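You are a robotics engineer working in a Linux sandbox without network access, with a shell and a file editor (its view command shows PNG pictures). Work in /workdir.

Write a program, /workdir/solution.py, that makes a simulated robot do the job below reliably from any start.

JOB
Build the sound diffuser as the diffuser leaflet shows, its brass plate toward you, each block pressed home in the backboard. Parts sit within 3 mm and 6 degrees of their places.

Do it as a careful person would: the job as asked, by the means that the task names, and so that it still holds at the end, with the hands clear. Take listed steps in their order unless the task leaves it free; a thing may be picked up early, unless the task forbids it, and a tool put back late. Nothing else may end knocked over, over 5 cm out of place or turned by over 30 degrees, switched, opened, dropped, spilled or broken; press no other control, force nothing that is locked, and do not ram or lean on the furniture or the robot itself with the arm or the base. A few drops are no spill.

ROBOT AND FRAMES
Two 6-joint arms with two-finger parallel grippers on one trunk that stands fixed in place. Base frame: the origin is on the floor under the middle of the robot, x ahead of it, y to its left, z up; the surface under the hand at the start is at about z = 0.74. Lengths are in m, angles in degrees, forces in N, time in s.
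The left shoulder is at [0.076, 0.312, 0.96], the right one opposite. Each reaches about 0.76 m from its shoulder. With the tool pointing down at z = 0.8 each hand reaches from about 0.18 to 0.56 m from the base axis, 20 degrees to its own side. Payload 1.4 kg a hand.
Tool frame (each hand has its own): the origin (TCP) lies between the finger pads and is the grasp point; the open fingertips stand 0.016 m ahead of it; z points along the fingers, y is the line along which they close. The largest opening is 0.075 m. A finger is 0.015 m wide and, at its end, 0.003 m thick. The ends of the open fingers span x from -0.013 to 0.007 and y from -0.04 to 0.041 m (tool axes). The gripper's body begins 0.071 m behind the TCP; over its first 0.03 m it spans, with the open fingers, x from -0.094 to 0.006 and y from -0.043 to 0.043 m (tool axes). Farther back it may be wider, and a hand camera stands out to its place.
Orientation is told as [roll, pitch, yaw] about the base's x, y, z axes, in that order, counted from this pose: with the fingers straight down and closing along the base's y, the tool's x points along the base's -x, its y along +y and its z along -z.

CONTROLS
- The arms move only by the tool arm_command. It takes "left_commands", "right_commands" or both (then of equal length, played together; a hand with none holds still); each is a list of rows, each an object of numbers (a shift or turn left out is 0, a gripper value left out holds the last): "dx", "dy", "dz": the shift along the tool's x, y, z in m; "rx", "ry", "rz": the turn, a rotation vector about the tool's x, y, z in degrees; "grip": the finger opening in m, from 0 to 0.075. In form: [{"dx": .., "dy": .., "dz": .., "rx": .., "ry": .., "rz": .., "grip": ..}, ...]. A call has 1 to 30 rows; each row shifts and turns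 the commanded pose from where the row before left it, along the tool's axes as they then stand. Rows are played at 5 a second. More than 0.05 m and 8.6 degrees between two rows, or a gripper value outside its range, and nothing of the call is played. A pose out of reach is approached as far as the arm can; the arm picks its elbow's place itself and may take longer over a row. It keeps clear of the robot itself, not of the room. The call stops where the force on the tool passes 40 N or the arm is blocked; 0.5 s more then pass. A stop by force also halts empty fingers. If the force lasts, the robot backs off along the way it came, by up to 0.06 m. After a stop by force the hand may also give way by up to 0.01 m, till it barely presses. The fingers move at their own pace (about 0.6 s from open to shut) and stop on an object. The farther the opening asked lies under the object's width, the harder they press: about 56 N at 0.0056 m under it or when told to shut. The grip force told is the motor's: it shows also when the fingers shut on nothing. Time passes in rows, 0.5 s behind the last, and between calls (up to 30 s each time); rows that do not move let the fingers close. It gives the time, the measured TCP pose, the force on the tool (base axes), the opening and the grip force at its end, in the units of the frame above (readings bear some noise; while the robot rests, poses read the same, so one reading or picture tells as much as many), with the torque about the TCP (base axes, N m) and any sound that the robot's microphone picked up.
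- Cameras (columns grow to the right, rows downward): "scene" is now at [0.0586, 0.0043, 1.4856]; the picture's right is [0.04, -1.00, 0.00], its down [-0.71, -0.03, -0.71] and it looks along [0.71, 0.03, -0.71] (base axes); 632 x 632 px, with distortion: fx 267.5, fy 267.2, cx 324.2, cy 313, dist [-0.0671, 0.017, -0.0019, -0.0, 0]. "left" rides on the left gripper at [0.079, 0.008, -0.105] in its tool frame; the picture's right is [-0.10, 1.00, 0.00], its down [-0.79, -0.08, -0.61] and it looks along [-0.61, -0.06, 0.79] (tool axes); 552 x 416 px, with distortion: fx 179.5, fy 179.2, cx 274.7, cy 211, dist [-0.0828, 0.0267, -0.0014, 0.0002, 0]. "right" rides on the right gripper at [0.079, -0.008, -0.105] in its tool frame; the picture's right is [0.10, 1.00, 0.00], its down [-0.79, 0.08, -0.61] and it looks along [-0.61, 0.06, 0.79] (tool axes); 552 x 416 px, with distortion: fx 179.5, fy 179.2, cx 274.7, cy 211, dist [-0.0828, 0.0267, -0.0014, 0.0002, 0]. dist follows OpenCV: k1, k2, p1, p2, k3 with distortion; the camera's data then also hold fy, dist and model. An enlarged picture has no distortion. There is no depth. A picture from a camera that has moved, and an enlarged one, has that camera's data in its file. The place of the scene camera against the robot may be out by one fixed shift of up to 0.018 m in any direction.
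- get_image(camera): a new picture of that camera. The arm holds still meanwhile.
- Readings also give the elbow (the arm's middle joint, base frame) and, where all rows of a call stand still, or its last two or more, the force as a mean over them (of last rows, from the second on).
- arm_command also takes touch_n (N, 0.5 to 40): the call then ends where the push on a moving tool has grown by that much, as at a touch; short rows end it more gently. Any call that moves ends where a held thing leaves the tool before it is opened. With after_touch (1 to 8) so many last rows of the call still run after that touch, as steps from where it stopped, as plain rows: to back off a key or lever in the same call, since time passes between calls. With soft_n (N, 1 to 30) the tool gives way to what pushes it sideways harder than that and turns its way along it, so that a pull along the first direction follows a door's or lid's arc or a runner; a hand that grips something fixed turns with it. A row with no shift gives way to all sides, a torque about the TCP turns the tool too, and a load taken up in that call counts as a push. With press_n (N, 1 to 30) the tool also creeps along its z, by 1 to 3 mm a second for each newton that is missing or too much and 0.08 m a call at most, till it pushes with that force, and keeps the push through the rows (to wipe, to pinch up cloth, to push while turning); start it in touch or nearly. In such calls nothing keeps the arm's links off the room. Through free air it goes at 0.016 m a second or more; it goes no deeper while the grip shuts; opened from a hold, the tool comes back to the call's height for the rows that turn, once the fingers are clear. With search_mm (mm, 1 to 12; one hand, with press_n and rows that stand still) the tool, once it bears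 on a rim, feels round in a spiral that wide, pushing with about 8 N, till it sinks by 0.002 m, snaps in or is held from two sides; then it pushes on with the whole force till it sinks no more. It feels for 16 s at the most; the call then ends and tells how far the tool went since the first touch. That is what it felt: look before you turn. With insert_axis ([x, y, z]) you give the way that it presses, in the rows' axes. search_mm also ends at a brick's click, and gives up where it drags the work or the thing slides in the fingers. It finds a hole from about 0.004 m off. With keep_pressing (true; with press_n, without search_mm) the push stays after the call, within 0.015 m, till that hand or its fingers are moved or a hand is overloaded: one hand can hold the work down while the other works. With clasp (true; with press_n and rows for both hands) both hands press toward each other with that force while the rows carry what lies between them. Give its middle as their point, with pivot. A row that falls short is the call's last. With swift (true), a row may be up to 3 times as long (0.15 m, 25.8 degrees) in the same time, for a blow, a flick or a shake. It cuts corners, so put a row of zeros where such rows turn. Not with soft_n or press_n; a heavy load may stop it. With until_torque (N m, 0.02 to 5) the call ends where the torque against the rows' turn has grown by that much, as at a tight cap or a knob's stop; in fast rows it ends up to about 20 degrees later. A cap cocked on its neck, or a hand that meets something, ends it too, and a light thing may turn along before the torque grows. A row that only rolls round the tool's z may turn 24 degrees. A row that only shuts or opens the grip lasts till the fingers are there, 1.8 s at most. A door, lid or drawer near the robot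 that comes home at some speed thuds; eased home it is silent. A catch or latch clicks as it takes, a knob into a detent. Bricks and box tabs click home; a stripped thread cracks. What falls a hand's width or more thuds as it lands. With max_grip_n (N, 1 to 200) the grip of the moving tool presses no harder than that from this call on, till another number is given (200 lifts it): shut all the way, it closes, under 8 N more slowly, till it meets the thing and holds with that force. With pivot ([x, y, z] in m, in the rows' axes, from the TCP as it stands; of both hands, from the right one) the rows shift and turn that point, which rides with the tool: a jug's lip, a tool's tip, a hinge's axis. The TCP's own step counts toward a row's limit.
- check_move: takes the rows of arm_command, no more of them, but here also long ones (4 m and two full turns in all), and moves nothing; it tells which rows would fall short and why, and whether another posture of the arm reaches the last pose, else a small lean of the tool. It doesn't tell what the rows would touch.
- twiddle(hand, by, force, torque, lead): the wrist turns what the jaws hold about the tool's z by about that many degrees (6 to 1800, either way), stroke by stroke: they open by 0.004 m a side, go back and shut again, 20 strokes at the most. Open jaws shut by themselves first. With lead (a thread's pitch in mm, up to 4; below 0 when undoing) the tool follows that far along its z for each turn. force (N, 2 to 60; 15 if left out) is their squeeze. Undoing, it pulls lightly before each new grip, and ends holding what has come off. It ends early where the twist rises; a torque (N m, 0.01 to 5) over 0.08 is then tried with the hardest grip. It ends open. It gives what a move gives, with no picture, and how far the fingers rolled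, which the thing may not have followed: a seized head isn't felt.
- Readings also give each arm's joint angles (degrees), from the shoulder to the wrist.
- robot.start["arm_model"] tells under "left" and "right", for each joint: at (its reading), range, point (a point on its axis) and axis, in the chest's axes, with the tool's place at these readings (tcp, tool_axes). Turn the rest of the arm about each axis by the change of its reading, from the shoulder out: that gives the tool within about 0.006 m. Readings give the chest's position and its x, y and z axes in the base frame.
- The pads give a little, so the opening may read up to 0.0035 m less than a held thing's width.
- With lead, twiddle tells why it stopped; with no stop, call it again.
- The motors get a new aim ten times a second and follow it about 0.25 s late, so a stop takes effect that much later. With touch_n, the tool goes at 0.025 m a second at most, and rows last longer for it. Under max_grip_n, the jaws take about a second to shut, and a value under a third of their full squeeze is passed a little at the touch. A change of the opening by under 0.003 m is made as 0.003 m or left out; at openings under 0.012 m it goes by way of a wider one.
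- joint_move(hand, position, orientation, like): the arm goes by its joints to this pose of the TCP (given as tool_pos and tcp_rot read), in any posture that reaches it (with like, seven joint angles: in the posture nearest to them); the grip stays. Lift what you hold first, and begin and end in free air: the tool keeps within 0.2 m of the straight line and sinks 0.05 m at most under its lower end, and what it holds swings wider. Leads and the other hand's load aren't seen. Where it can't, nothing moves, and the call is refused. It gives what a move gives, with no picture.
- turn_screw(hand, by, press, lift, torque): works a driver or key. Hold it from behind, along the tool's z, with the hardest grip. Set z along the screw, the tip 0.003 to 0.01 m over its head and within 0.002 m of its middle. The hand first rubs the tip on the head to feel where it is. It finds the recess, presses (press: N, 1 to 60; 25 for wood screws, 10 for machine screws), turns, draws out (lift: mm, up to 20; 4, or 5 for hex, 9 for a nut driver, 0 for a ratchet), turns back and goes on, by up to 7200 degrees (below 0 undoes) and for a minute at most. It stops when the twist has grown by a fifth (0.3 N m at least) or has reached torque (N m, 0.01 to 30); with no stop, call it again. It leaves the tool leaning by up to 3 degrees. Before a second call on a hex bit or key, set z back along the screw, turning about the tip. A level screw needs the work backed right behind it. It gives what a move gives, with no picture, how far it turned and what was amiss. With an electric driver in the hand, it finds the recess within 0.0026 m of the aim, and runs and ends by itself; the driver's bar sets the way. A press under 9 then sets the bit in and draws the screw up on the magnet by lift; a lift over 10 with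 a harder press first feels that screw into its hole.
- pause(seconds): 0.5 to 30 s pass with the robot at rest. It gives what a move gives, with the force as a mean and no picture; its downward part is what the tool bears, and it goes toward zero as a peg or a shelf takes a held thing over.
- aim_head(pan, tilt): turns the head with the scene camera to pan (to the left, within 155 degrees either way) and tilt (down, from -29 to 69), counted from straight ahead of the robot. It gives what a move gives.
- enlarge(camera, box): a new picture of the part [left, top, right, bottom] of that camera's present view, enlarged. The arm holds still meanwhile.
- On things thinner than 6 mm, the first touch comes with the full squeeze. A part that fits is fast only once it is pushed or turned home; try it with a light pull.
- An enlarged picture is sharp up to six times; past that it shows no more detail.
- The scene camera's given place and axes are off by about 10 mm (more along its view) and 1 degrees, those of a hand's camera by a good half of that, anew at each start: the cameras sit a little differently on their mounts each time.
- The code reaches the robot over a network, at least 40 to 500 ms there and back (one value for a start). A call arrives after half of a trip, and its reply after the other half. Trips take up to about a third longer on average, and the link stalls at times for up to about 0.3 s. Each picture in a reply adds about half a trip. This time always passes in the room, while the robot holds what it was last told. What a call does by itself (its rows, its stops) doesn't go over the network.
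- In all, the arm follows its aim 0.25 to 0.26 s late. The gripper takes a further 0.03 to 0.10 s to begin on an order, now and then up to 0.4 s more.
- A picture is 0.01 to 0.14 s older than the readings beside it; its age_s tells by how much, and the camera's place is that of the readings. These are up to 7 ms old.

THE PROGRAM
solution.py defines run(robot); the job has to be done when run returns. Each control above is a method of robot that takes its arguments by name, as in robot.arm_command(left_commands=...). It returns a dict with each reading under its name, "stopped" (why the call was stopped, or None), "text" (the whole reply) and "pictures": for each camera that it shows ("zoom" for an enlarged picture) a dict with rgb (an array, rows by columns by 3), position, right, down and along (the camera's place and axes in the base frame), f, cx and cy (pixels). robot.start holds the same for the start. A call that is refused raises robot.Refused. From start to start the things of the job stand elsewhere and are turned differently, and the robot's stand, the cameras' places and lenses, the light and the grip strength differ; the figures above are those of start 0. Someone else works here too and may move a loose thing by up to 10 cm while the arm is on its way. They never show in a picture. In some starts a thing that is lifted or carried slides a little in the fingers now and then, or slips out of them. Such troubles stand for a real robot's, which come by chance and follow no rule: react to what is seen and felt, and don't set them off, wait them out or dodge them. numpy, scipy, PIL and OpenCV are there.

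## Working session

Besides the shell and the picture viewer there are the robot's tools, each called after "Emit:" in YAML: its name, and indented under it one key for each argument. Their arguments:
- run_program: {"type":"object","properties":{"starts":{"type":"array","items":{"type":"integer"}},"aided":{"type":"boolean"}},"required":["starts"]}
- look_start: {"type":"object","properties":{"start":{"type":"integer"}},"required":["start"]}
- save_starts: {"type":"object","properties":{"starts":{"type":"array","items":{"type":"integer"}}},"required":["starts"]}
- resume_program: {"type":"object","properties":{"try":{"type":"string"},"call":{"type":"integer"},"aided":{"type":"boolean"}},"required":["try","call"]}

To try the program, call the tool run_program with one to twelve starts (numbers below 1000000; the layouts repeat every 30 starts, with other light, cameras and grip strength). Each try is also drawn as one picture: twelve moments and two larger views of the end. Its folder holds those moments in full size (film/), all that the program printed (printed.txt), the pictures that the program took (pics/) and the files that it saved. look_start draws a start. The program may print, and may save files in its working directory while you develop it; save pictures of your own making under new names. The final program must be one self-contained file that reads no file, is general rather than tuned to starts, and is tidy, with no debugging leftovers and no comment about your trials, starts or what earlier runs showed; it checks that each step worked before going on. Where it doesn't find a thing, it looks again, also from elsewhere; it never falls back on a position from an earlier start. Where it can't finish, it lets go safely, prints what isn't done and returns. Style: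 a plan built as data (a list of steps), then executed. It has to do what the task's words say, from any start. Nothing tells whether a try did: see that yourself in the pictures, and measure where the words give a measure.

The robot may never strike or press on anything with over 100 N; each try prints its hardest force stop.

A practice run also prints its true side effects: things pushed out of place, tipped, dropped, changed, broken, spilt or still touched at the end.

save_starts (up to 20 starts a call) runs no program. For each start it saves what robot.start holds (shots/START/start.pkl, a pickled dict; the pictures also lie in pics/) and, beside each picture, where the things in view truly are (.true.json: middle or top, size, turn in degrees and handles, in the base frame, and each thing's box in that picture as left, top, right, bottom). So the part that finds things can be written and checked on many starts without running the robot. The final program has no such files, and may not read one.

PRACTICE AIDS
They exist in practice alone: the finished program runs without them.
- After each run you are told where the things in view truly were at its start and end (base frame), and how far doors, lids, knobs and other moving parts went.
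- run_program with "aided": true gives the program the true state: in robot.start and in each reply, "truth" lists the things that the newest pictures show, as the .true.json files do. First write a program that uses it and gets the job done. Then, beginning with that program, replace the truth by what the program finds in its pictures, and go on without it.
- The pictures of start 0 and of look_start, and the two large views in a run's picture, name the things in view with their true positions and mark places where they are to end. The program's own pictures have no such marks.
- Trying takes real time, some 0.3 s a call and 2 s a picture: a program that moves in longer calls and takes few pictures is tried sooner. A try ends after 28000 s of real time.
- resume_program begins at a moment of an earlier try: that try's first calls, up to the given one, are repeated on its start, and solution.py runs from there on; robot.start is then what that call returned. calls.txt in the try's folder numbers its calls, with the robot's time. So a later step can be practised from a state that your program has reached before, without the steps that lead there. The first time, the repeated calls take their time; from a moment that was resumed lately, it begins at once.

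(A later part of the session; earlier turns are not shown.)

```bash
cd /workdir/dev; cat p5_arm.py p6_plan.py
```

```text
# ---------------------------------------------------------------- the arms

JOINTS = [0, 1, 3, 4, 5, 6]
ELBOW = 2
STIFFNESS = np.array([80, 80, 80, 10, 10, 10.0])
# How far friction makes each joint trail its aim, on the way up and on the way down.
LAG = np.radians([[0.31, 1.27, 0.82, 0.98, 0.65, 0.61], [0.31, 1.43, 1.21, 0.93, 0.55, 0.56]])
HAND_BOX = [110, 45, 440, 294]
TIP_BOX = [185, 135, 365, 271]
REST = {"dz": 0.0}
MOST_ROWS = 30


def leaning(position, tilt, yaw=0.0):
    """A tool pose with the fingers pointing down and, by tilt degrees, away from the robot."""
    return Pose(turn(yaw * Z) @ turn(-np.radians(tilt) * Y) @ FINGERS_DOWN, np.array(position, float))


class Kinematics:
    """An arm's joints. Each method works on many postures or poses at once."""

    def __init__(self, model, chest):
        self.rest = np.radians(model["at"])[JOINTS]
        self.limits = np.radians(model["range"])[JOINTS]
        self.points = np.array(model["point"])[JOINTS] + chest
        self.axes = np.array(model["axis"])[JOINTS]
        self.axes /= np.linalg.norm(self.axes, axis=1, keepdims=True)
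        self.crosses = np.cross(np.eye(3), self.axes[:, None])
        self.tool = Pose(Rotation.from_matrix(np.array(model["tool_axes"]).T).as_matrix(), model["tcp"] + chest)

    def forward(self, angles):
        """The tool's axes, its position and its Jacobian."""
        change = (angles - self.rest)[..., None, None]
        turns = np.eye(3) + np.sin(change) * self.crosses + (1 - np.cos(change)) * (self.crosses @ self.crosses)
        R, p = np.tile(np.eye(3), (len(angles), 1, 1)), np.zeros((len(angles), 3))
        axes, points = np.zeros((2, len(angles), len(JOINTS), 3))
        for joint, (axis, point) in enumerate(zip(self.axes, self.points)):
            axes[:, joint], points[:, joint] = R @ axis, R @ point + p
            R = R @ turns[:, joint]
            p = points[:, joint] - R @ point
        p = R @ self.tool.p + p
        return R @ self.tool.R, p, np.concatenate([np.cross(axes, p[:, None] - points), axes], 2).transpose(0, 2, 1)

    def pose(self, angles):
        R, p, _ = self.forward(angles[None])
        return Pose(R[0], p[0])

    def inverse(self, poses, seed=np.radians([15.0, 45, 70, 40, 90, 15])):
        """Joint angles for the poses, and whether they reach them."""
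        wanted_R, wanted_p = np.array([pose.R for pose in poses]), np.array([pose.p for pose in poses])
        angles, scale = np.tile(seed, (len(poses), 1)), np.array([1, 1, 1, 0.2, 0.2, 0.2])
        for _ in range(25):
            R, p, jacobian = self.forward(angles)
            miss = np.c_[wanted_p - p, turn_vector(wanted_R @ R.transpose(0, 2, 1))] * scale
            reached = np.linalg.norm(miss, axis=1) < 5e-6
            if reached.all():
                break
            slope = (jacobian * scale[:, None]).transpose(0, 2, 1)
            step = np.linalg.solve(slope @ slope.transpose(0, 2, 1) + 2e-6 * np.eye(6), slope @ miss[..., None])[..., 0]
            angles = np.clip(angles + step / np.maximum(np.abs(step).max(axis=1, keepdims=True) / 0.3, 1),
                             *self.limits.T)
        return angles, reached


class Calibration:
    """What an arm's readings are off by: an offset of each joint, and a twist against the head camera's places."""

    SPREADS = np.r_[np.radians([0.8, 0.8, 0.8, 3, 2.5, 2.5]), 0.012, 0.01, 0.003, np.radians([0.1, 0.1, 0.4])]
    NOISE = np.r_[0.002, 0.002, 0.002, np.radians([0.4, 0.4, 0.4])]

    def __init__(self, kinematics):
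        self.kinematics, self.twist, self.doubt = copy.copy(kinematics), np.zeros(6), np.diag(self.SPREADS ** 2)

    def learn(self, angles, tool):
        """Takes in that the tool was seen at this pose with the joints read at these angles, unless that is absurd."""
        slope = np.c_[self.kinematics.forward(angles[None])[2][0], np.eye(6)]
        miss = self.kinematics.pose(angles).nudged(self.twist).twist_to(tool)
        weights = np.linalg.inv(slope @ self.doubt @ slope.T + np.diag(self.NOISE ** 2))
        if miss @ weights @ miss < 80:
            gain = self.doubt @ slope.T @ weights
            self.doubt = self.doubt - gain @ slope @ self.doubt + np.diag((0.01 * self.SPREADS) ** 2)
            self.kinematics.rest = self.kinematics.rest - gain[:6] @ miss
            self.twist = self.twist + gain[6:] @ miss

    def postures(self, poses):
        return self.kinematics.inverse([pose.nudged(-self.twist) for pose in poses])


class Arm:
    """Moves one tool to true poses: it allows for the joints' friction and for what the readings are off by."""

    def __init__(self, link, hand):
        self.link, self.hand, self.side = link, hand, 1 if hand == "left" else -1
        start = link.robot.start
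        self.kinematics = Kinematics(start["arm_model"][hand], np.array(start["chest position"]))
        self.calibration = Calibration(self.kinematics)
        self.angles, self.error = self.angles_at(self.read), np.zeros(6)
        self.aim, self.aim_checks = self.read, np.full(len(JOINTS), 4.0)
        self.given_mount = self.read.inverse() @ camera_pose(start["pictures"][hand])
        self.mount = self.given_mount
        self.held = None
        self.free = True

    def reading(self, name):
        return np.array(self.link.readings[f"{self.hand}_{name}"], float)

    @property
    def read(self):
        angles = Rotation.from_euler("xyz", self.reading("tcp_rot"), degrees=True)
        return Pose(angles.as_matrix() @ FINGERS_DOWN, self.reading("tool_pos"))

    def angles_at(self, read):
        return self.kinematics.inverse([read], np.radians(self.reading("joint angles"))[JOINTS])[0][0]

    @property
    def tool(self):
        return self.calibration.kinematics.pose(self.angles).nudged(self.error)

    @property
    def gap(self):
        return float(self.reading("finger_gap"))

    @property
    def grips_block(self):
        return abs(self.gap - SIDE) < 0.005 and self.reading("finger_force") > 10

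    def load(self, tool=None):
        """The held block where it is, or would be with the tool at that pose."""
        return Block(self.held.kind, (tool or self.tool) @ self.held.pose)

    def note_sighting(self, tool):
        if self.free:
            self.calibration.learn(self.angles, tool)
        self.error = self.calibration.kinematics.pose(self.angles).twist_to(tool)

    def forget_sighting(self):
        self.error = self.calibration.twist

    def strain(self, poses):
        """How hard each pose is to reach: 0 with the elbow well bent, infinite out of reach."""
        angles, reached = self.calibration.postures(poses)
        room = np.degrees(np.minimum(angles - self.kinematics.limits[:, 0], self.kinematics.limits[:, 1] - angles))
        bend = np.degrees(angles[:, ELBOW])
        return np.where(reached & (room.min(axis=1) > 6) & (bend > 36), (np.maximum(68 - bend, 0) / 16) ** 2, np.inf)

    def reaches(self, poses):
        return self.calibration.postures(poses)[1].all()

    def rows_to(self, angles, step):
        """The rows that take the aim to the pose that belongs to these joint angles."""
        twist = self.aim.twist_to(self.kinematics.pose(angles))
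        count = int(max(np.linalg.norm(twist[:3]) / step, np.linalg.norm(twist[3:]) / np.radians(7.0))) + 1
        rows = []
        for _ in range(count):
            local = np.r_[twist[:3] @ self.aim.R, np.degrees(twist[3:] @ self.aim.R)] / count
            rows.append(dict(zip(("dx", "dy", "dz", "rx", "ry", "rz"), local.tolist())))
            self.aim = self.aim.nudged(twist / count)
        return rows

    def move(self, *poses, step=0.03, rests=1, grip=None, free=True):
        """Goes through the poses in straight lines; each joint is led by its lag and by what the load bends it.

        A move in free air also shows where the motors truly aim; any other may end in touch. One without a rest
        at its end need not quite reach its pose.
        """
        if free and not self.free:
            self.forget_sighting()
        self.free = free
        angles, limits = self.angles, self.kinematics.limits.T + np.radians([[1], [-1]])
        aimed = self.kinematics.inverse([self.aim], angles)[0][0]
        postures, reached = self.calibration.kinematics.inverse([pose.nudged(-self.error) for pose in poses], angles)
        if rests and not reached[-1]:
            raise Trouble(f"the {self.hand} arm does not reach {poses[-1].p.round(3)}")
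        weight = WEIGHT_PER_HEIGHT * (self.held.height + TENON / 2) if self.held else 0
        bends = weight * self.kinematics.forward(postures)[2][:, 2] / STIFFNESS
        rows = []
        for wanted, bend in zip(postures, bends):
            way = wanted - angles
            moving = np.abs(way) > np.radians([0.03, 0.08, 0.08, 0.08, 0.08, 0.15])
            aimed = np.clip(bend + np.where(moving, wanted + np.where(way > 0, LAG[0], -LAG[1]),
                                            angles + 0.6 * (aimed - bend - angles)), *limits)
            rows += self.rows_to(aimed, step)
            angles = wanted
        if grip is not None:
            rows[0]["grip"] = grip
        self.link.play(self, rows + [REST] * rests)
        miss = self.kinematics.pose(wanted).twist_to(self.read)
        if free and (np.linalg.norm(miss[:3]) > 0.02 or np.linalg.norm(miss[3:]) > np.radians(7)):
            self.aim, self.aim_checks = self.kinematics.pose(aimed + self.angles - wanted), np.zeros(len(JOINTS))
            raise Trouble(f"the {self.hand} hand ended far from where it was sent")
        if free and rests:
            self.aim_checks = np.minimum(self.aim_checks + moving, 10)
            trusted = np.radians(0.4 + 2 / np.maximum(self.aim_checks, 1) ** 2)
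            miss = np.clip(self.angles - wanted, -trusted, trusted)
            self.aim = self.kinematics.pose(aimed + moving * miss / (self.aim_checks + 0.2))

    def push(self, point, *forces, step=0.015, rests=1):
        """Bears on what it touches at the point with each force in turn, by aiming the soft joints beyond it."""
        self.free = False
        jacobian = self.kinematics.forward(self.angles[None])[2][0]
        rows = []
        for force in forces:
            bend = jacobian.T @ np.r_[force, np.cross(point - self.tool.p, force)] / STIFFNESS
            lead = LAG.mean(axis=0) * np.tanh(bend / np.radians(0.3)) + (LAG[0] - LAG[1]) / 2
            rows += self.rows_to(self.angles + bend + lead, step)
        self.link.play(self, rows + [REST] * rests, may_stall=True)

    def relax(self):
        self.push(self.tool.p, np.zeros(3), step=0.03, rests=0)

    def set_grip(self, gap):
        self.link.play(self, [{"grip": gap}])

    def view(self, box=HAND_BOX):
        picture = self.link.picture(self.hand, box)
        self.angles = self.angles_at(camera_pose(picture) @ self.given_mount.inverse())
        return View(picture, self.tool, self.mount)


class Link:
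    """The robot with its two arms, its newest readings, and whether it has heard a block snap home."""

    def __init__(self, robot):
        self.robot, self.readings, self.snapped = robot, robot.start, False
        self.arms = [Arm(self, "left"), Arm(self, "right")]

    def call(self, control, **arguments):
        try:
            reply = getattr(self.robot, control)(**arguments)
        except self.robot.Refused as refusal:
            raise Trouble(f"the robot refused {control}: {refusal}") from refusal
        self.snapped |= "snap" in reply["text"]
        return reply

    def picture(self, camera, box):
        return self.call("enlarge", camera=camera, box=box)["pictures"]["zoom"]

    def play(self, arm, rows, may_stall=False):
        """Plays the rows. A stop makes the robot aim both arms at about where they are, a pose out of reach this one."""
        for first in range(0, len(rows), MOST_ROWS):
            self.readings = self.call("arm_command", **{arm.hand + "_commands": rows[first:first + MOST_ROWS]})
            arm.angles = arm.angles_at(arm.read)
            halt = self.readings["stopped"] or "out of reach" in self.readings["text"] and "sent out of reach"
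            if halt:
                for each in self.arms if self.readings["stopped"] else [arm]:
                    each.aim = each.read
                arm.aim_checks = np.zeros(len(JOINTS))
            if arm.held and not arm.grips_block:
                raise Trouble(f"the {arm.held.name} has slipped out of the {arm.hand} hand")
            if halt and may_stall:
                return
            if halt:
                raise Trouble(f"the {arm.hand} arm was {halt.split(';')[0]}")


# ---------------------------------------------------------------- room to move

OPEN, WIDE_OPEN = 0.052, 0.074
CLEAR = 0.014
TILTS = (20, 25, 30, 35, 40, 45, 50, 55)
MOST_SLANT = 56
ROBOT_BODY = Box(IDENTITY, np.array([0, -0.7, 0]), np.array([0.195, 0.7, 0.855]))


def skin(sections, step):
    """Points on the surface of a solid that is given as rectangular sections along z."""
    points = []
    for near, far in zip(sections, sections[1:]):
        for z, x0, y0, x1, y1 in np.linspace(near, far, int(abs(far[0] - near[0]) / step) + 2):
            xs, ys = (np.linspace(a, b, int((b - a) / step) + 2) for a, b in ((x0, x1), (y0, y1)))
            points += [(x, y, z) for x in xs for y in (y0, y1)] + [(x, y, z) for x in (x0, x1) for y in ys[1:-1]]
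    return np.array(points)


@functools.lru_cache
def gripper_points(gap, side):
    """Points on the gripper and its camera, in the tool's axes."""
    left, right, body = gripper_parts(gap)
    camera = np.array([[-0.097, 0.086, -0.014, 0.091, 0.014], [-0.1145, 0.068, -0.014, 0.104, 0.014],
                       [-0.132, 0.081, -0.014, 0.087, 0.014]])
    stalk = np.array([[-0.112, 0.0, -0.008, 0.075, 0.008], [-0.13, 0.0, -0.008, 0.075, 0.008]])
    return np.vstack([skin(left, 0.006), skin(right, 0.006), skin(body, 0.02),
                      np.vstack([skin(camera, 0.007), skin(stalk, 0.012)]) + side * 0.008 * Y])


def block_points(block):
    return np.vstack([box.pose.apply(skin(np.array([[z, *box.low[:2], *box.high[:2]] for z in (box.low[2], box.high[2])]),
                                          0.01)) for box in block.boxes()])


class Relief:
    """How high the things on the table stand at each spot, each of them grown by a margin."""

    ORIGIN, STEP, SHAPE = np.array([0.1, -0.7]), 0.001, (800, 1400)

    def __init__(self, boxes, margin):
        self.heights = np.full(self.SHAPE, TABLE_Z + margin, np.float32)
        grown = [Box(box.pose, box.low - margin, box.high + margin).corners() for box in boxes]
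        for corners in sorted(grown, key=lambda corners: corners[:, 2].max()):
            outline = cv2.convexHull(self.spots(corners)[:, ::-1].astype(np.int32))
            cv2.fillConvexPoly(self.heights, outline, float(corners[:, 2].max()))

    def spots(self, points):
        return np.round((points[..., :2] - self.ORIGIN) / self.STEP).astype(int)

    def under(self, points):
        spots = np.clip(self.spots(points), 0, np.array(self.SHAPE) - 1)
        return self.heights[spots[..., 0], spots[..., 1]]

    def lift(self, points):
        """How far the points have to be raised to be clear; negative where there is room to spare."""
        return float((self.under(points) - points[:, 2]).max())


def route(start, goal, points, relief, lowest=0.0):
    """Tool poses from the start up, over all that is in the way of the points, to a pose straight above the goal."""
    twist = start.twist_to(goal)
    count = int(max(np.linalg.norm(twist[:2]) / 0.008, np.linalg.norm(twist[3:]) / np.radians(3))) + 1
    poses = [start.nudged(twist * k / count) for k in range(count + 1)]
    heights = np.array([max(pose.p[2] + relief.lift(pose.apply(points)), lowest) for pose in poses])
    heights[[0, -1]] = np.maximum(heights[[0, -1]], [start.p[2], goal.p[2]])
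    corners = [0]
    while corners[-1] < count:
        slopes = (heights[corners[-1] + 1:] - heights[corners[-1]]) / np.arange(1, count - corners[-1] + 1)
        corners.append(corners[-1] + 1 + np.nonzero(slopes > slopes.max() - 1e-5)[0][-1])
    heights = np.interp(np.arange(count + 1), corners, heights[corners])
    return [poses[k].shifted((heights[k] - poses[k].p[2]) * Z) for k in sorted({*corners, *range(0, count, 12)})]


def top_grips(kind):
    """Tool poses, in a block's axes, that hold it by its top; and what each costs, for upright and deep is best."""
    depths = (0.002, 0.010) if HEIGHTS[kind] > 0.03 else (0.002,)
    options = list(itertools.product(TILTS, depths))
    return ([leaning([-0.005, 0, HEIGHTS[kind] - depth], tilt) for tilt, depth in options],
            np.array([((tilt - 20) / 10) ** 2 - 100 * depth for tilt, depth in options]))


def side_grips(kind):
    """Tool poses, in a block's axes, that hold it from any direction at either end or the middle; and their costs."""
    height = HEIGHTS[kind]
    options = list(itertools.product(range(-175, 180, 10), {0.0125, height / 2, height - 0.0125}, (0.007, 0.013, 0.022)))
    return ([leaning([0, 0, along], tilt) @ Pose(np.eye(3), -back * Z) for tilt, along, back in options],
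            np.array([(back / 0.008) ** 2 + 10 * (height - along) for _, along, back in options]))


def slant(tool):
    """By how many degrees the fingers do not point straight down."""
    return np.degrees(np.arccos(np.clip(-tool.R[2, 2], -1, 1)))


def awkwardness(tool):
    return (slant(tool) / 45) ** 4 + 0.7 * tool.yaw ** 2


def grounded(kind, pose):
    return pose.shifted(-Block(kind, pose).corners()[:, 2].min() * Z)


def ways_to_rest(kind, attitudes):
    """How a block rests on the origin in each attitude, how it may be let go so as to settle like that, and the cost."""
    most = 0.6 * np.arctan(TENON_SIDE / 2 / (TENON + 0.45 * HEIGHTS[kind]))
    for attitude, share in itertools.product(attitudes, (0, -0.5, 0.5, -1, 1)):
        rest = grounded(kind, Pose(attitude, -attitude[:, 2] * HEIGHTS[kind] / 2))
        yield rest, grounded(kind, Pose(turn(share * most * attitude[:, 1]), np.zeros(3)) @ rest), 3 * share ** 2


def squared_up(held):
    """The pose of a block in the tool's axes after the fingers have shut on it: they turn it and centre it."""
    R = turn(np.cross(held.R[:, 1], Y))
    R = turn(np.cross(R @ held.R[:, 1], Y)) @ R
    return Pose(R @ held.R, R @ held.p * [1, 0, 1])


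def quarter_turns(pose, count):
    return pose @ upright(0, 0, 0, count * np.pi / 2)


class Room:
    """Rates tool poses among a set of obstacles."""

    MARGINS = ((0.005, 0.0), (0.003, 1.0), (0.001, 2.5), (-0.001, 5.0), (-0.002, 7.0))

    def __init__(self, boxes):
        self.wide = Relief(boxes, CLEAR)
        self.tight = [Relief(boxes, margin) for margin, _ in self.MARGINS]

    def crowding(self, points):
        for relief, (_, cost) in zip(self.tight, self.MARGINS):
            if relief.lift(points) <= 0:
                return cost
        return np.inf

    def costs(self, arm, kind, pairs, opening=OPEN):
        """What it costs to bring the open tool straight down to a block and take that up, or the reverse.

        Each pair is the block's pose and the tool's pose in the block's axes.
        """
        gripper, body = gripper_points(opening, arm.side), block_points(Block(kind, IDENTITY))
        tools = [pose @ grip for pose, grip in pairs]
        costs = np.array([self.crowding(tool.apply(gripper)) for tool in tools])
        fine = np.nonzero(np.isfinite(costs))[0]
        if len(fine):
            lifts = [max(self.wide.lift(np.vstack([tools[k].apply(gripper), pairs[k][0].apply(body)])), 0.03)
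                     for k in fine]
            strain = arm.strain([tools[k] for k in fine] + [tools[k].shifted(z * Z) for k, z in zip(fine, lifts)])
            costs[fine] += strain[:len(fine)] + 0.5 * strain[len(fine):]
        return costs
```

```bash
cd /workdir/dev; cat p1_base.py p4_survey.py
```

```text
"""Builds the sound diffuser that the leaflet shows.

The head camera reads the leaflet's plan view and finds the backboard and the blocks. From these a list of steps
is made and then worked through. Each hand is steered by its own camera: the edges of the known solids are fitted
to its pictures, which tells where the fingers and the held block truly are against the block or the socket.
"""
import copy
import functools
import itertools
from collections import Counter
from dataclasses import dataclass, replace

import cv2
import numpy as np
from scipy.optimize import linear_sum_assignment
from scipy.spatial import ConvexHull
from scipy.spatial.transform import Rotation

cv2.setNumThreads(1)

# The kit. Lengths in m. The kinds are listed in the order of the leaflet's steps.
HEIGHTS = {"short": 0.025, "medium": 0.050, "tall": 0.075, "extra tall": 0.100}
SIDE = 0.040
WEIGHT_PER_HEIGHT = 9.5
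TENON, TENON_SIDE = 0.012, 0.028
SOCKET = 0.0290
BEVEL = 0.0003
PITCH = 0.042
ROWS, COLUMNS = 3, 5
BOARD = np.array([0.154, 0.238, 0.021])
PLATE = (-0.0762, -0.0668, 0.035)
TRAY = np.array([0.274, 0.762, 0.010])
RIM = 0.009
FLOOR_Z = 0.750
TABLE_Z = 0.740
OVER_ALL = FLOOR_Z + TENON + max(HEIGHTS.values()) + 0.035

X, Y, Z = np.eye(3)
FINGERS_DOWN = np.diag([-1.0, 1.0, -1.0])


class Trouble(Exception):
    """A step did not work out; the message says how."""


# ---------------------------------------------------------------- geometry

def turn(vector):
    return Rotation.from_rotvec(vector).as_matrix()


def turn_vector(matrix):
    return Rotation.from_matrix(matrix).as_rotvec()


def unit(vector):
    return vector / np.linalg.norm(vector)


@dataclass
class Pose:
    R: np.ndarray
    p: np.ndarray

    def __matmul__(self, other):
        return Pose(self.R @ other.R, self.R @ other.p + self.p)

    def inverse(self):
        return Pose(self.R.T, -self.R.T @ self.p)

    def apply(self, points):
        return np.asarray(points) @ self.R.T + self.p

    def shifted(self, shift):
        return Pose(self.R, self.p + shift)

    def nudged(self, twist):
        """Shifted by twist[:3] and turned about its own origin by twist[3:], both in the outer axes."""
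        return Pose(turn(twist[3:]) @ self.R, self.p + twist[:3])

    def twist_to(self, other):
        return np.r_[other.p - self.p, turn_vector(other.R @ self.R.T)]

    @property
    def yaw(self):
        return float(np.arctan2(-self.R[0, 1], self.R[1, 1]))


IDENTITY = Pose(np.eye(3), np.zeros(3))


def upright(x, y, z, yaw):
    return Pose(turn(yaw * Z), np.array([x, y, z], float))


def is_flat(R):
    """Whether a box with these axes has a face level."""
    return np.abs(R[..., 2, :]).max(axis=-1) > 0.9995


def box_corners(low, high):
    return np.array(list(itertools.product(*zip(low, high))), float)


def hull_planes(points):
    """Rows [n, d] such that n . x + d <= 0 inside the convex hull of the points."""
    return np.unique(np.round(ConvexHull(points).equations, 7), axis=0)


def placed_planes(planes, pose):
    normals = planes[:, :3] @ pose.R.T
    return np.c_[normals, planes[:, 3] - normals @ pose.p]


def box_edges(low, high):
    """Each edge as its two ends, the normals of its two faces and the way to its darker side (if known)."""
    edges = []
    for axis in range(3):
        u, v = (axis + 1) % 3, (axis + 2) % 3
        for su, sv in itertools.product((-1, 1), repeat=2):
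            a, b = np.array(low, float), np.array(high, float)
            a[u] = b[u] = high[u] if su > 0 else low[u]
            a[v] = b[v] = high[v] if sv > 0 else low[v]
            edges.append([a, b, su * np.eye(3)[u], sv * np.eye(3)[v], np.zeros(3)])
    return edges


def cell_offset(cell):
    """Rows count from the back and columns from the left, as in the leaflet's view from above."""
    row, column = cell
    return np.array([((ROWS - 1) / 2 - row) * PITCH, ((COLUMNS - 1) / 2 - column) * PITCH, 0.0])


def block_extent(kind):
    """The low and high corners of a block's body as its bevelled edges show."""
    return np.array([[-SIDE / 2, -SIDE / 2, 0], [SIDE / 2, SIDE / 2, HEIGHTS[kind]]]) + [[BEVEL], [-BEVEL]]


@dataclass
class Box:
    pose: Pose
    low: np.ndarray
    high: np.ndarray

    def planes(self):
        return placed_planes(np.r_[np.c_[np.eye(3), -self.high], np.c_[-np.eye(3), self.low]], self.pose)

    def distance(self, points):
        """How far each point is from the box; negative inside it."""
        local = (points - self.pose.p) @ self.pose.R
        beyond = np.maximum(self.low - local, local - self.high)
        return np.linalg.norm(np.maximum(beyond, 0), axis=-1) + np.minimum(beyond.max(axis=-1), 0)

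    def corners(self):
        return self.pose.apply(box_corners(self.low, self.high))


class Block:
    """A block. Its pose is that of its shoulder's middle, where the tenon begins; z runs up the block."""

    def __init__(self, kind, pose):
        self.kind, self.pose, self.height = kind, pose, HEIGHTS[kind]
        self.name = f"{kind} block"
        self.doubted = self.examined = self.put_down = False

    def boxes(self):
        half = TENON_SIDE / 2
        return [Box(self.pose, *block_extent(self.kind)),
                Box(self.pose, np.array([-half, -half, -TENON]), np.array([half, half, 0]))]

    def visible_edges(self):
        return np.concatenate([box_edges(box.low, box.high) for box in self.boxes()[:1 if self.standing else 2]])

    def corners(self):
        return np.vstack([box.corners() for box in self.boxes()])

    def turned_over(self):
        """The same body with the tenon at its other end."""
        return Block(self.kind, self.pose @ Pose(turn(np.pi * X), self.height * Z))

    @property
    def middle(self):
        return self.pose.apply(self.height / 2 * Z)

    @property
    def standing(self):
        return self.pose.R[2, 2] > 0.99


class Board:
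    """The backboard and the blocks seated in it. Its pose is that of its top's middle; the plate is toward -x."""

    def __init__(self, pose, cells):
        self.pose, self.cells, self.seated = pose, list(cells), {}
        self.name, self.doubted = "backboard", False
        self.low, self.high = BOARD * [-0.5, -0.5, -1], BOARD * [0.5, 0.5, 0]

    def seat(self, cell):
        return self.pose @ Pose(np.eye(3), cell_offset(cell))

    def blocks(self):
        return [Block(kind, self.seat(cell)) for cell, kind in self.seated.items()]

    def bears(self, block):
        """Whether some part of the block is over the backboard."""
        points = self.pose.inverse().apply(block_points(block))
        return np.all(np.abs(points[:, :2]) < self.high[:2], axis=1).any()

    def boxes(self):
        return [Box(self.pose, self.low, self.high)] + [block.boxes()[0] for block in self.blocks()]

    def visible_edges(self):
        edges = box_edges(self.low, self.high)
        near, far, half = PLATE
        for x, darker in ((near, -X), (far, X)):
            edges.append([np.array([x, -half, 0]), np.array([x, half, 0]), Z, Z, darker])
        for side in (-1, 1):
            edges.append([np.array([near, side * half, 0]), np.array([far, side * half, 0]), Z, Z, side * Y])
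        for cell in self.cells:
            middle = cell_offset(cell)
            if cell in self.seated:
                edges += box_edges(*(middle + block_extent(self.seated[cell])))
                continue
            for out, along in ((X, Y), (-X, Y), (Y, X), (-Y, X)):
                rim = middle + out * SOCKET / 2
                edges.append([rim - along * SOCKET / 2, rim + along * SOCKET / 2, -out, -out, -Z - out])
        return np.array(edges)


class Tray:
    """The tray with a rim at either end. Its pose is that of its floor's middle."""

    def __init__(self, pose):
        self.pose = pose

    def boxes(self):
        x, y, z = TRAY * [0.5, 0.5, 1]
        return [Box(self.pose, np.array(low), np.array(high)) for low, high in (
            ([-x, -y, -z], [x, y, 0]), ([-x, y, -z], [x, y + RIM, RIM]), ([-x, -y - RIM, -z], [x, -y, RIM]))]

    def visible_edges(self):
        return np.concatenate([box_edges(box.low, box.high) for box in self.boxes()])



# ---------------------------------------------------------------- finding the things

# How many times brighter than the backboard's top each wood is in red, green and blue: facing up, facing sideways.
WOOD = {"short": ((3.1, 3.1, 2.2), (1.56, 1.32, 0.78)), "medium": ((2.25, 0.89, 0.81), (1.24, 0.37, 0.23)),
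        "tall": ((2.5, 1.85, 1.02), (1.35, 0.85, 0.28)), "extra tall": ((1.09, 0.63, 0.58), (0.62, 0.33, 0.19))}
WOOD_SPREAD = ((0.22, 0.16, 0.24), (0.55, 0.28, 0.40))
# The tones that the leaflet's plan view prints for each kind, and for no block, against their mean.
INK = {"short": (0.62, -0.31, 0.08), "medium": (-0.29, 0.57, -0.22), "tall": (0.16, -0.03, 0.38),
       "extra tall": (-0.55, 0.01, -0.26), None: (-0.59, -0.39, -0.40)}
ALL_CELLS = list(itertools.product(range(ROWS), range(COLUMNS)))
# The ways in which a block's body can stand, lean or lie, about 15 degrees apart.
ATTITUDES = np.array([Rotation.from_euler("ZYZ", [heading, tilt, roll], degrees=True).as_matrix()
                      for tilt, step in ((0, 360), (15, 45), (30, 30), (45, 20), (60, 18), (75, 15), (90, 10))
                      for heading in range(0, 360 if tilt < 90 else 180, step) for roll in range(0, 90, 15)])
UPRIGHT = ATTITUDES[:6]


def tone(rgb):
    """Brightness, red over green and green over blue, as logarithms."""
    return np.log(np.minimum(rgb, 255) + 4.0) @ np.array([[1 / 3, 1, 0], [1 / 3, -1, 1], [1 / 3, 0, -1]])


def board_colour(view, board, solids):
    """The colour of the backboard's top, from the bare strips round and between the sockets."""
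    points = board.pose.apply([[x, y, 0] for x in np.array([-1.5, -0.5, 0.5, 1.62]) * PITCH
                               for y in np.linspace(-0.112, 0.112, 17)])
    seen = view.holds(view.project(points)) & ~hidden(view.camera.p, points, solids)
    return np.median(view.colours(points[seen][None])[0], axis=0) if seen.any() else None


def wood_match(colours, kind, sideways, reference):
    """How well colours agree with a face of that kind of block (0 to 1); gloss can throw them far off."""
    miss = (tone(colours) - tone(reference * WOOD[kind][sideways])) / WOOD_SPREAD[sideways]
    return 1 / (1 + np.sum(miss ** 2, axis=-1) ** 1.5 / 12)


def colour_support(view, block, solids, reference):
    """How well the parts of the block's faces that show have the block's colour."""
    low, high = block_extent(block.kind)
    shares = np.array(list(itertools.product((0.2, 0.5, 0.8), repeat=3)))
    points, sideways = [], []
    for axis, end in itertools.product(range(3), (0, 1)):
        face = shares[shares[:, axis] == 0.5]
        face[:, axis] = end
        face, normal = block.pose.apply(low + face * (high - low)), block.pose.R[:, axis] * (2 * end - 1)
        sight = view.camera.p - face.mean(axis=0)
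        if normal @ sight > 0.2 * np.linalg.norm(sight):
            points.append(face)
            sideways += [normal[2] < 0.6] * len(face)
    points, sideways = np.concatenate(points), np.array(sideways)
    seen = view.holds(view.project(points)) & ~hidden(view.camera.p, points, solids)
    colours = view.colours(points[None])[0]
    match = np.where(sideways, *(wood_match(colours, block.kind, side, reference) for side in (1, 0)))
    return match[seen].sum() / max(seen.sum(), 1)


def edge_agreement(view, block, solids):
    """For each point on the block's edges that should show, how clearly the picture has an edge there."""
    points = edge_points(view, block, solids + solids_of([block]))
    return find_edges(view, *projected_edges(view, block.pose, points)[1:], 1.5)[1] if len(points) else np.zeros(0)


def without_edges(view, bodies, solids):
    """The view with the edges of these bodies wiped out."""
    keep = np.ones(view.rgb.shape[:2], np.float32)
    for body in bodies:
        _, pixels, normals, _ = projected_edges(view, body.pose, edge_points(view, body, solids))
        along = 0.8 * view.spacing * normals[:, ::-1] * [1, -1]
        cv2.polylines(keep, np.stack([pixels - along, pixels + along], axis=1).round().astype(np.int32), False, 0, 4)
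    rest, keep = copy.copy(view), cv2.GaussianBlur(keep, (0, 0), 1.0)[..., None]
    rest.gx, rest.gy, rest.maps = view.gx * keep, view.gy * keep, {}
    return rest


def overlaps(block, boxes):
    inner = block.pose.apply(box_corners(*(block_extent(block.kind) + [[0.008], [-0.008]])))
    inner = np.vstack([inner, (inner + block.middle) / 2])
    return any(box.distance(inner).min() < 0 for box in boxes)


class Search:
    """Looks in one picture for blocks among the bodies that are known."""

    def __init__(self, view, known, hiding, reference):
        self.view, self.reference = view, reference
        self.solids = solids_of(known) + hiding
        self.rest = without_edges(view, known, self.solids)
        self.relief = Relief([box for body in known if not isinstance(body, Block) for box in body.boxes()], 0)

    def template_support(self, kind, attitudes, spots, maps, colour):
        """How well a block in each attitude fits with its middle at each of the spots, which lie close together."""
        view, (width, height) = self.view, self.view.size
        low, high = block_extent(kind) - HEIGHTS[kind] / 2 * Z
        edges = np.repeat(box_edges(low, high), 4, axis=0)
        spans = edges[:, 1] - edges[:, 0]
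        points, spans, one_face, other_face, inner = (vectors @ attitudes.transpose(0, 2, 1) for vectors in (
            edges[:, 0] + np.tile([0.15, 0.38, 0.62, 0.85], 12)[:, None] * spans, spans, edges[:, 2], edges[:, 3],
            box_corners(low / 2, high / 2)))
        pixel = spots.mean(axis=0)
        ground = min(self.relief.under(view.ground_point(pixel, FLOOR_Z + 0.03)), FLOOR_Z + BOARD[2])
        rise = np.abs(attitudes[:, 2]) @ high + TENON * (attitudes[:, 2, 2] > 0.95)
        middles = view.ground_point(pixel, ground + rise)[:, None]
        pixels, sight = view.project(middles + points), view.camera.p - middles - points
        along = view.project(middles + points + 0.01 * spans) - pixels
        weights = np.linalg.norm(along, axis=-1) ** 0.5 * (np.maximum((sight * one_face).sum(axis=-1),
                                                                      (sight * other_face).sum(axis=-1)) > 0)
        layers = np.round(np.arctan2(along[..., 0], -along[..., 1]) * 8 / np.pi).astype(int) % 8 * width * height

        def under(image, places, offset=0):
            steps = offset + np.round(places - pixel).astype(int) @ [1, width]
            return image.take((spots @ [1, width])[:, None, None] + steps, mode="clip")

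        edge = np.einsum("sap,ap->sa", under(maps, pixels, layers), np.float32(weights / weights.sum(axis=1)[:, None]))
        return edge * (0.5 + 0.5 * under(colour, view.project(middles + inner)).mean(axis=-1))

    def proposals(self, kind, attitudes, within, count):
        """The likeliest pixels and attitudes for a block of the kind, among the places that pass the test."""
        view = self.view
        side = view.f * SIDE / np.linalg.norm(view.ground_point(view.size / 2, FLOOR_Z + SIDE) - view.camera.p)
        stride, maps = max(int(side / 11), 2), self.rest.edge_maps(round(max(side / 16, 1.5), 1))
        colour = np.float32(np.maximum(*(wood_match(view.rgb, kind, face, self.reference) for face in (0, 1))))
        promise = (cv2.blur(cv2.dilate(maps.max(axis=0), np.ones((2 * stride,) * 2)), (int(1.5 * side),) * 2)
                   * cv2.blur(0.4 + colour, (int(side / 2),) * 2))
        spots = np.argwhere(promise[::stride, ::stride] > 0.06)[:, ::-1] * stride
        spots = spots[within(view.ground_point(spots, FLOOR_Z + 0.03))]
        spots = spots[np.argsort(-promise[spots[:, 1], spots[:, 0]])[:3_000_000 // len(attitudes)]]
        tiles = spots // int(2 * side) @ [1, 1000]
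        scores, flat = np.zeros((len(spots), len(attitudes))), is_flat(attitudes)
        for tile in set(tiles):
            scores[tiles == tile] = self.template_support(kind, attitudes, spots[tiles == tile], maps, colour)
        scores *= np.where(flat, 1.15, 1)
        for _ in range(count if len(spots) else 0):
            spot, way = np.unravel_index(scores.argmax(), scores.shape)
            yield spots[spot], attitudes[way]
            apart = np.linalg.norm(spots - spots[spot], axis=1) / side
            alike = np.abs(attitudes.transpose(0, 2, 1) @ attitudes[way])[:, ::2].max(axis=2).min(axis=1) > 0.93
            alike &= np.abs(attitudes[:, :, 2] @ attitudes[way][:, 2]) > 0.93
            scores[np.ix_(apart < 0.4, alike & (flat <= flat[way]))] = 0
            scores[apart < 1] *= 0.93

    def rested(self, block, level):
        """Slides the block along the line of sight till it rests at the level; tells if something bears it there."""
        sight = block.middle - self.view.camera.p
        block.pose = block.pose.shifted(sight * (level - block.corners()[:, 2].min()) / sight[2])
        feet = block.corners()[block.corners()[:, 2] < level + 0.006]
        feet = np.vstack([feet + share * (block.middle - feet) for share in (0, 0.2, 0.6)])
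        return np.any(np.abs(self.relief.under(feet) - level) < 0.003)

    def fitted(self, block):
        freedom = spread(0.005, 0, 0, 8) if is_flat(block.pose.R) else spread(0.005, 0.004, 8, 8)
        fit(self.view, FIXED, [(block, freedom)], lambda: self.solids + solids_of([block]), narrowing(4))
        return block

    def near(self, block):
        """A block like this one, close by, that fits the picture best."""
        twin = Block(block.kind, block.pose)
        pose_search(self.view, twin, self.solids, [block.pose], grid(0.0121, 0.0015))
        return self.fitted(twin)

    def candidates(self, kind, attitudes, within, count):
        """The proposals fitted to the picture, each on all that could bear it and with its tenon at the likelier end."""
        view = self.view
        for pixel, attitude in self.proposals(kind, attitudes, within, count):
            beneath = view.ground_point(pixel, np.arange(FLOOR_Z, OVER_ALL, 0.01))[:, None] + grid(0.031, 0.03)
            for level in np.unique(self.relief.under(beneath)):
                block = Block(kind, Pose(attitude, view.ground_point(pixel, level) - attitude[:, 2] * HEIGHTS[kind] / 2))
                ends = [self.fitted(end) for end in (block, block.turned_over()) if self.rested(end, level)]
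                if ends:
                    yield max(ends, key=lambda end: np.sum(edge_agreement(view, end, self.solids) - 0.4))

    def rating(self, block, others=()):
        """How sure it is (0 to 1) that the picture shows this block, where the other blocks may hide parts of it."""
        solids = self.solids + solids_of(others)
        edges = edge_agreement(self.view, block, solids) + edge_agreement(self.rest, block, solids)
        side = self.view.f * SIDE / np.linalg.norm(block.middle - self.view.camera.p) / self.view.spacing
        colour = colour_support(self.view, block, solids, self.reference)
        return edges.sum() / 2 / (len(edges) + 1.5 * side) * (2 + colour) / 3 * (1.1 if is_flat(block.pose.R) else 1)


def best_blocks(candidates, wanted, obstacles):
    """Takes the surest of the candidates, each a block and the search that found it, up to the wanted counts.

    Longer blocks go first where it is close, since the end of one can pass for a shorter block.
    """
    searches = {block: search for block, search in candidates if not overlaps(block, obstacles)}
    ratings = {block: search.rating(block) for block, search in searches.items()}
    found = []
    while ratings and max(ratings.values()) > 0.5:
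        best = max(ratings, key=lambda block: (ratings[block] > 0.5) * (ratings[block] + 1.2 * block.height))
        found.append(best)
        enough = sum(block.kind == best.kind for block in found) == wanted[best.kind]
        for block in list(ratings):
            near = np.linalg.norm(block.middle - best.middle) < 0.15
            if enough and block.kind == best.kind or near and overlaps(block, best.boxes()):
                del ratings[block]
            elif near:
                ratings[block] = searches[block].rating(block, found)
    return found


def quadrilaterals(rgb):
    """The corners of dark four-sided patches on a bright ground, clockwise from the upper left."""
    blue = cv2.GaussianBlur(rgb[..., 2], (0, 0), 0.7)
    paper = cv2.dilate(blue, np.ones((25, 25)))
    for share in (0.5, 0.6, 0.7):
        for contour in cv2.findContours((blue < share * paper).astype(np.uint8), cv2.RETR_LIST,
                                        cv2.CHAIN_APPROX_SIMPLE)[0]:
            area = cv2.contourArea(contour)
            if area > 500 and cv2.contourArea(contour, oriented=True) < 0:
                points = contour[:, 0].astype(np.float32)
                corners = points[(points @ np.array([[-1, 1, 1, -1], [-1, -1, 1, 1]])).argmax(axis=0)]
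                if 0.9 < cv2.contourArea(corners) / area < 1.1:
                    yield corners


def read_plan_view(view):
    """The leaflet's view from above: its kinds by cell and its corners in the picture, or None."""
    x, y = BOARD[:2] / 2
    frame = np.float32([[x, y], [x, -y], [-x, -y], [-x, y]])
    spots = np.array([cell_offset(cell) + grid(0.0091, 0.009) for cell in ALL_CELLS])[..., :2]
    best, least = None, 12.0
    for corners in quadrilaterals(view.rgb):
        tones = tone(sample(view.rgb, cv2.perspectiveTransform(spots, cv2.getPerspectiveTransform(frame, corners))))
        miss = tones[:, :, None] - tones.mean(axis=(0, 1)) - np.array(list(INK.values()))
        for _ in range(3):
            cost = np.sum((miss / [0.2, 0.12, 0.15]) ** 2, axis=-1).mean(axis=1)
            miss = miss - miss[np.arange(len(cost)), :, cost.argmin(axis=1)].mean(axis=(0, 1))
        kinds = [list(INK)[k] for k in cost.argmin(axis=1)]
        if set(kinds) >= set(HEIGHTS) and cost.min(axis=1).max() < least:
            best = {cell: kind for cell, kind in zip(ALL_CELLS, kinds) if kind}, corners
            least = cost.min(axis=1).max()
    return best


class Head:
    """The head camera. It takes enlarged pictures of parts of the table and keeps what its place was off by."""

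    def __init__(self, link):
        self.link, self.error, self.whole, self.read = link, np.zeros(6), None, None

    def aim(self, pan, tilt):
        self.link.call("aim_head", pan=pan, tilt=tilt)
        picture = self.link.call("get_image", camera="scene")["pictures"]["scene"]
        self.whole = View(picture, camera_pose(picture), IDENTITY)

    def view(self, middle, reach):
        pixel = self.whole.project(np.array(middle, float))
        half = min(self.whole.f * reach / np.linalg.norm(middle - self.whole.camera.p), self.whole.size.min() / 2 - 1)
        pixel = np.clip(pixel, half, self.whole.size - half)
        picture = self.link.picture("scene", np.r_[pixel - half, pixel + half].astype(int).tolist())
        self.read = camera_pose(picture)
        return View(picture, self.read.nudged(self.error), IDENTITY, spacing=4.5)

    def note_sighting(self, view):
        self.error = self.read.twist_to(view.rig)
```

```bash
cd /workdir/dev; cat tail.py; cat x1.py; ls ../runs | tail -30
```

```text
import pickle, time, traceback
_L = open('log.txt', 'w'); _P = []; _N = [0]; _T = [0.0]; _TRUTH = [None]
def _log(*a):
    _L.write(f'[{_N[0]:4d} {_T[0]:6.1f}] ' + ' '.join(str(np.round(x, 1)) if isinstance(x, np.ndarray) else str(x) for x in a) + '\n'); _L.flush()
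_HOME = np.array([(.45,.22),(.61,-.29),(.53,-.215),(.51,.295),(.45,-.215),(.45,.145),(.53,.22),(.53,.145),(.51,-.365),(.45,-.29),(.61,.145),(.61,.22),(.61,-.215),(.53,-.29)])
_SEEN = []; _B = [np.array([.52, -.035])]
def _odd(truth):
    j = _JOB[0]
    for t in truth:
        c = np.array(t.get('centre', [9, 9, 9]))
        if 'backboard' in t['name'] and np.linalg.norm(c[:2] - _B[0]) > .003:
            _B[0] = c[:2]; _log('ODD', t['name'], t['centre'], t['yaw'])
        if 'block' not in t['name']: continue
        if np.linalg.norm(_HOME - c[:2], axis=1).min() < .002 and t['tilt'] < 3: continue
        if any(a.held and np.linalg.norm(a.read.p - c) < .075 and t['name'].startswith(a.held.kind) for a in j.arms): continue
        if abs(c[0] - _B[0][0]) < .06 and abs(c[1] - _B[0][1]) < .1 and t['tilt'] < 3 and t['foot_top_z'][0] < .763: continue
        if any(np.linalg.norm(c - s) < .002 for s in _SEEN): continue
        _SEEN.append(c); _log('ODD', t['name'], t['centre'], 'yaw', t['yaw'], 'tilt', t['tilt'])
class _Rec:
    def __init__(s, r): s._r = r; s.start = r.start; s.Refused = r.Refused
    def __getattr__(s, name):
        def call(**kw):
            out = getattr(s._r, name)(**kw); _N[0] += 1; _T[0] = out.get('time_s', _T[0])
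            if out.get('truth') and name == 'enlarge': _TRUTH[0] = out['truth']; _odd(out['truth'])
            heard = [l for l in out['text'].split('\n') if 'heard' in l]
            if 'out of reach' in out['text']: _log('   !! OUT OF REACH', [l for l in out['text'].split('\n') if 'out of reach' in l][0][:200])
            if heard or out.get('stopped'): _log('   !!', name, heard, (out.get('stopped') or '').replace(' (left hand)', '').replace(' (right hand)', '')[:60])
            return out
        return call
def _wrap(cls, name, before=None, after=None):
    f = getattr(cls, name)
    def g(*a, **k):
        if before: before(*a, **k)
        t = time.process_time()
        r = f(*a, **k)
        if after: after(r, time.process_time() - t, *a, **k)
        return r
    setattr(cls, name, g)
_JOB = [None]
def _held(arm):
    if not arm.held: return ''
    j = _JOB[0].scene; b = arm.load(); loc = j.board.pose.inverse() @ b.pose
    off = min((loc.p - cell_offset(c) for c in j.design), key=lambda v: np.linalg.norm(v[:2]))
    return f'held off {np.round(off*1e3,1)} rot {np.round(np.degrees(turn_vector(loc.R)),1)} tcp-in-block {np.round(arm.held.pose.inverse().p*1e3,1)}'
_wrap(Arm, 'move', after=lambda r, dt, arm, *p, **k: _log('  move', arm.hand, len(p), 'to', p[-1].p * 1e3, 'miss', (arm.tool.p - p[-1].p) * 1e3, 'F', arm.reading('force'), 'gap', arm.gap, _held(arm)))
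_wrap(Arm, 'push', after=lambda r, dt, arm, p, *f, **k: _log('  push', len(f), np.array(f[-1]), 'F', arm.reading('force'), 'T', arm.reading('ft_torque') * 10, _held(arm)))
_wrap(Arm, 'set_grip', after=lambda r, dt, arm, g: _log('  grip', g, arm.gap, arm.reading('finger_force'), 'F', arm.reading('force')))
_M = []
def _before_move(arm, *p, **k): arm._b = arm.angles
def _after_move(r, dt, arm, *p, **k):
    _M.append(dict(n=_N[0], hand=arm.hand, before=arm._b, after=arm.angles, aimed=arm.kinematics.inverse([arm.aim], arm.angles)[0][0], held=arm.held and arm.held.kind, count=len(p), miss=arm.tool.p - p[-1].p, **k))
_wrap(Arm, 'move', _before_move, _after_move)
_R = [None]
_wrap(Scene, 'match', after=lambda r, dt, *a: _R.__setitem__(0, r))
_lh = locate_held
def locate_held(view, held, solids):
    pose, sup = _lh(view, held, solids); d = held.pose.twist_to(pose)
    if sup < .7 or np.linalg.norm(pose.inverse().p - held.pose.inverse().p) > .004 or np.linalg.norm(d[3:]) > .07: _log('    LOAD', round(sup, 2), 'tib change', (pose.inverse().p - held.pose.inverse().p) * 1e3, np.degrees(d[3:]))
    return pose, sup
def _after_look(r, dt, scene, arm, *a, **k):
    r, _R[0] = _R[0] or {}, None
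    _log('  look', arm.hand, f'{dt:.1f}s sup {support_of(list(r.values())):.2f} n {sum(c for c,_ in r.values())} err', arm.error[:3] * 1e3, np.degrees(arm.error[3:]), 'low', [(b.name, c, round(s, 2)) for b, (c, s) in r.items() if c > 5 and s < .55], _held(arm))
_wrap(Scene, 'look', after=_after_look)
def _b(b): return (b.kind[0], *np.round(b.pose.p * 1e3).astype(int).tolist(), round(np.degrees(b.pose.yaw))) if b.pose.R[2, 2] > .999 else (b.kind[0], 'FALLEN', np.round(b.middle * 1e3).astype(int).tolist(), np.round(b.pose.R[:, 2], 2).tolist())
def _t(t): return f'yaw {np.degrees(t.yaw):.0f} slant {np.degrees(np.arccos(-t.R[2, 2])):.0f} z {np.round(t.R[:, 2], 2).tolist()}'
def _take(r): return (r.arm.hand, _b(r.block), _t(r.pose @ r.grip), 'tib', r.grip.p * 1e3, 'open', r.opening, f'cost {r.cost:.1f}', 'near', r.near and round(r.near, 2)) if r else ('none',)
_wrap(Planner, 'next_take', after=lambda r, dt, job, *a: _log('choose', a, f'{dt:.1f}s', *_take(r)))
_wrap(Planner, 'place_for', after=lambda r, dt, job, arm, near: _log('place_for', f'{dt:.1f}s', _b(Block(arm.held.kind, r.rest)), _t(r.release @ arm.held.pose.inverse()), f'cost {r.cost:.1f}'))
_wrap(Scene, 'survey', after=lambda r, dt, s: _log('survey', f'{dt:.1f}s', 'board', s.board.pose.p * 1e3, round(np.degrees(s.board.pose.yaw), 1), [_b(b) for b in s.loose], 'lacking', dict(s.lacking())))
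_wrap(Scene, 'examine', after=lambda r, dt, s, arm, b: _log('examine', f'{dt:.1f}s', _b(b), '->', _b(s.loose[-1]), 'KEPT' * (s.loose[-1] is b)))
_wrap(Scene, 'find_loose', before=lambda s, *a, **k: setattr(s, '_n', len(s.loose)), after=lambda r, dt, s, *a, **k: _log(' find_loose', f'{dt:.1f}s', [_b(b) for b in s.loose[s._n:]]))
_wrap(Job, 'put_down', after=lambda r, dt, j, *a: _log('put at', _b(j.scene.loose[-1])))
_ea = edge_agreement
def _check(scene):
    global edge_agreement
    def ea(view, block, solids):
        e = _ea(view, block, solids); _log('  check', _b(block), len(e), round(float(e.mean()), 2) if len(e) else None); return e
    edge_agreement = ea
_wrap(Scene, 'check_diffuser', before=_check)
for _n in ('pick', 'lower', 'press', 'regroup', 'calibrate', 'put_down', 'drag', 'set_right', 'search_by_hand', 'give_up'):
    if hasattr(Job, _n): _wrap(Job, _n, before=lambda job, *a, _n=_n: _log(_n))
def _state():
    j = _JOB[0].scene
    return dict(n=_N[0], board=(j.board.pose.R, j.board.pose.p), tray=(j.tray.pose.R, j.tray.pose.p), seated=dict(j.board.seated), design=j.design, reference=j.reference, leaflet=j.leaflet.pose.p,
                loose=[(b.kind, b.pose.R, b.pose.p) for b in j.loose], truth=_TRUTH[0], head_error=j.head.error)
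_view = Arm.view
def _view2(arm, box=HAND_BOX):
    view = _view(arm, box); read = arm.kinematics.pose(arm.angles)
    if box is not HAND_BOX: return view
    _P.append(dict(_state(), hand=arm.hand, f=view.f, centre=view.centre, read=(read.R, read.p), error=arm.error, mount=(arm.mount.R, arm.mount.p), gap=arm.gap,
                   held=arm.held and (arm.held.kind, arm.held.pose.R, arm.held.pose.p), rig=(view.rig.R, view.rig.p)))
    return view
Arm.view = _view2
_wrap(Job, '__init__', after=lambda r, dt, job, robot: _JOB.__setitem__(0, job))
_print = print
def print(*a):
    _print(*a); _log('PRINT', *a)
_MAIN = [run]
def run(robot):
    try:
        _MAIN[0](_Rec(robot))
    except Exception:
        _log(traceback.format_exc()); raise
    finally:
        pickle.dump(_P, open('looks.pkl', 'wb')); pickle.dump(_M, open('moves.pkl', 'wb'))

_RNG = [None]; _DROP = {}
_play = Link.play
def _play2(link, arm, rows, may_stall=False):
    if _RNG[0] is None: _RNG[0] = np.random.default_rng(int(abs(link.robot.start['left_tool_pos'][0]) * 1e4) + 7); _DROP['left'] = 4
    if arm.held and _DROP.get('at') is not None:
        if _DROP['at'] < len(rows):
            rows = [dict(r) for r in rows[:_DROP['at'] + 1]] + [{'dz': 0.0}]; rows[-2]['grip'] = 0.055; _DROP['at'] = None; _DROP['left'] -= 1
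            _log('INJECT drop'); link.readings = link.call('arm_command', **{arm.hand + '_commands': rows}); arm.angles = arm.angles_at(arm.read)
            for each in [arm]: each.aim = each.aim0
            for r in rows: arm.aim = arm.aim @ Pose(turn(np.radians([r.get(k, 0) for k in ('rx', 'ry', 'rz')])), np.array([r.get(k, 0) for k in ('dx', 'dy', 'dz')]))
            raise Trouble('injected drop')
        _DROP['at'] -= len(rows)
    _play(link, arm, rows, may_stall)
Link.play = _play2
_wrap(Arm, 'move', before=lambda arm, *a, **k: setattr(arm, 'aim0', arm.aim))
def _arm_drop(r, dt, job, take):
    _DROP['at'] = int(_RNG[0].integers(2, 13)) if _DROP['left'] > 0 and _RNG[0].random() < 0.33 else None
_wrap(Job, 'pick', after=_arm_drop)
_wrap(Scene, 'look', before=lambda *a, **k: _DROP.__setitem__('at', None))
_wrap(Scene, 'check_load', before=lambda *a, **k: _DROP.__setitem__('at', None))
020_start19
020_start4
020_start5
020_start7
020_start9
021_start14
021_start17
021_start7
021_start9
022_start0
022_start13
022_start18
022_start4
023_start18
024_start0
024_start18
024_start19
024_start4
025_start1
025_start10
025_start2
025_start5
025_start7
025_start9
026_start1
026_start10
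026_start2
026_start5
026_start7
026_start9
```

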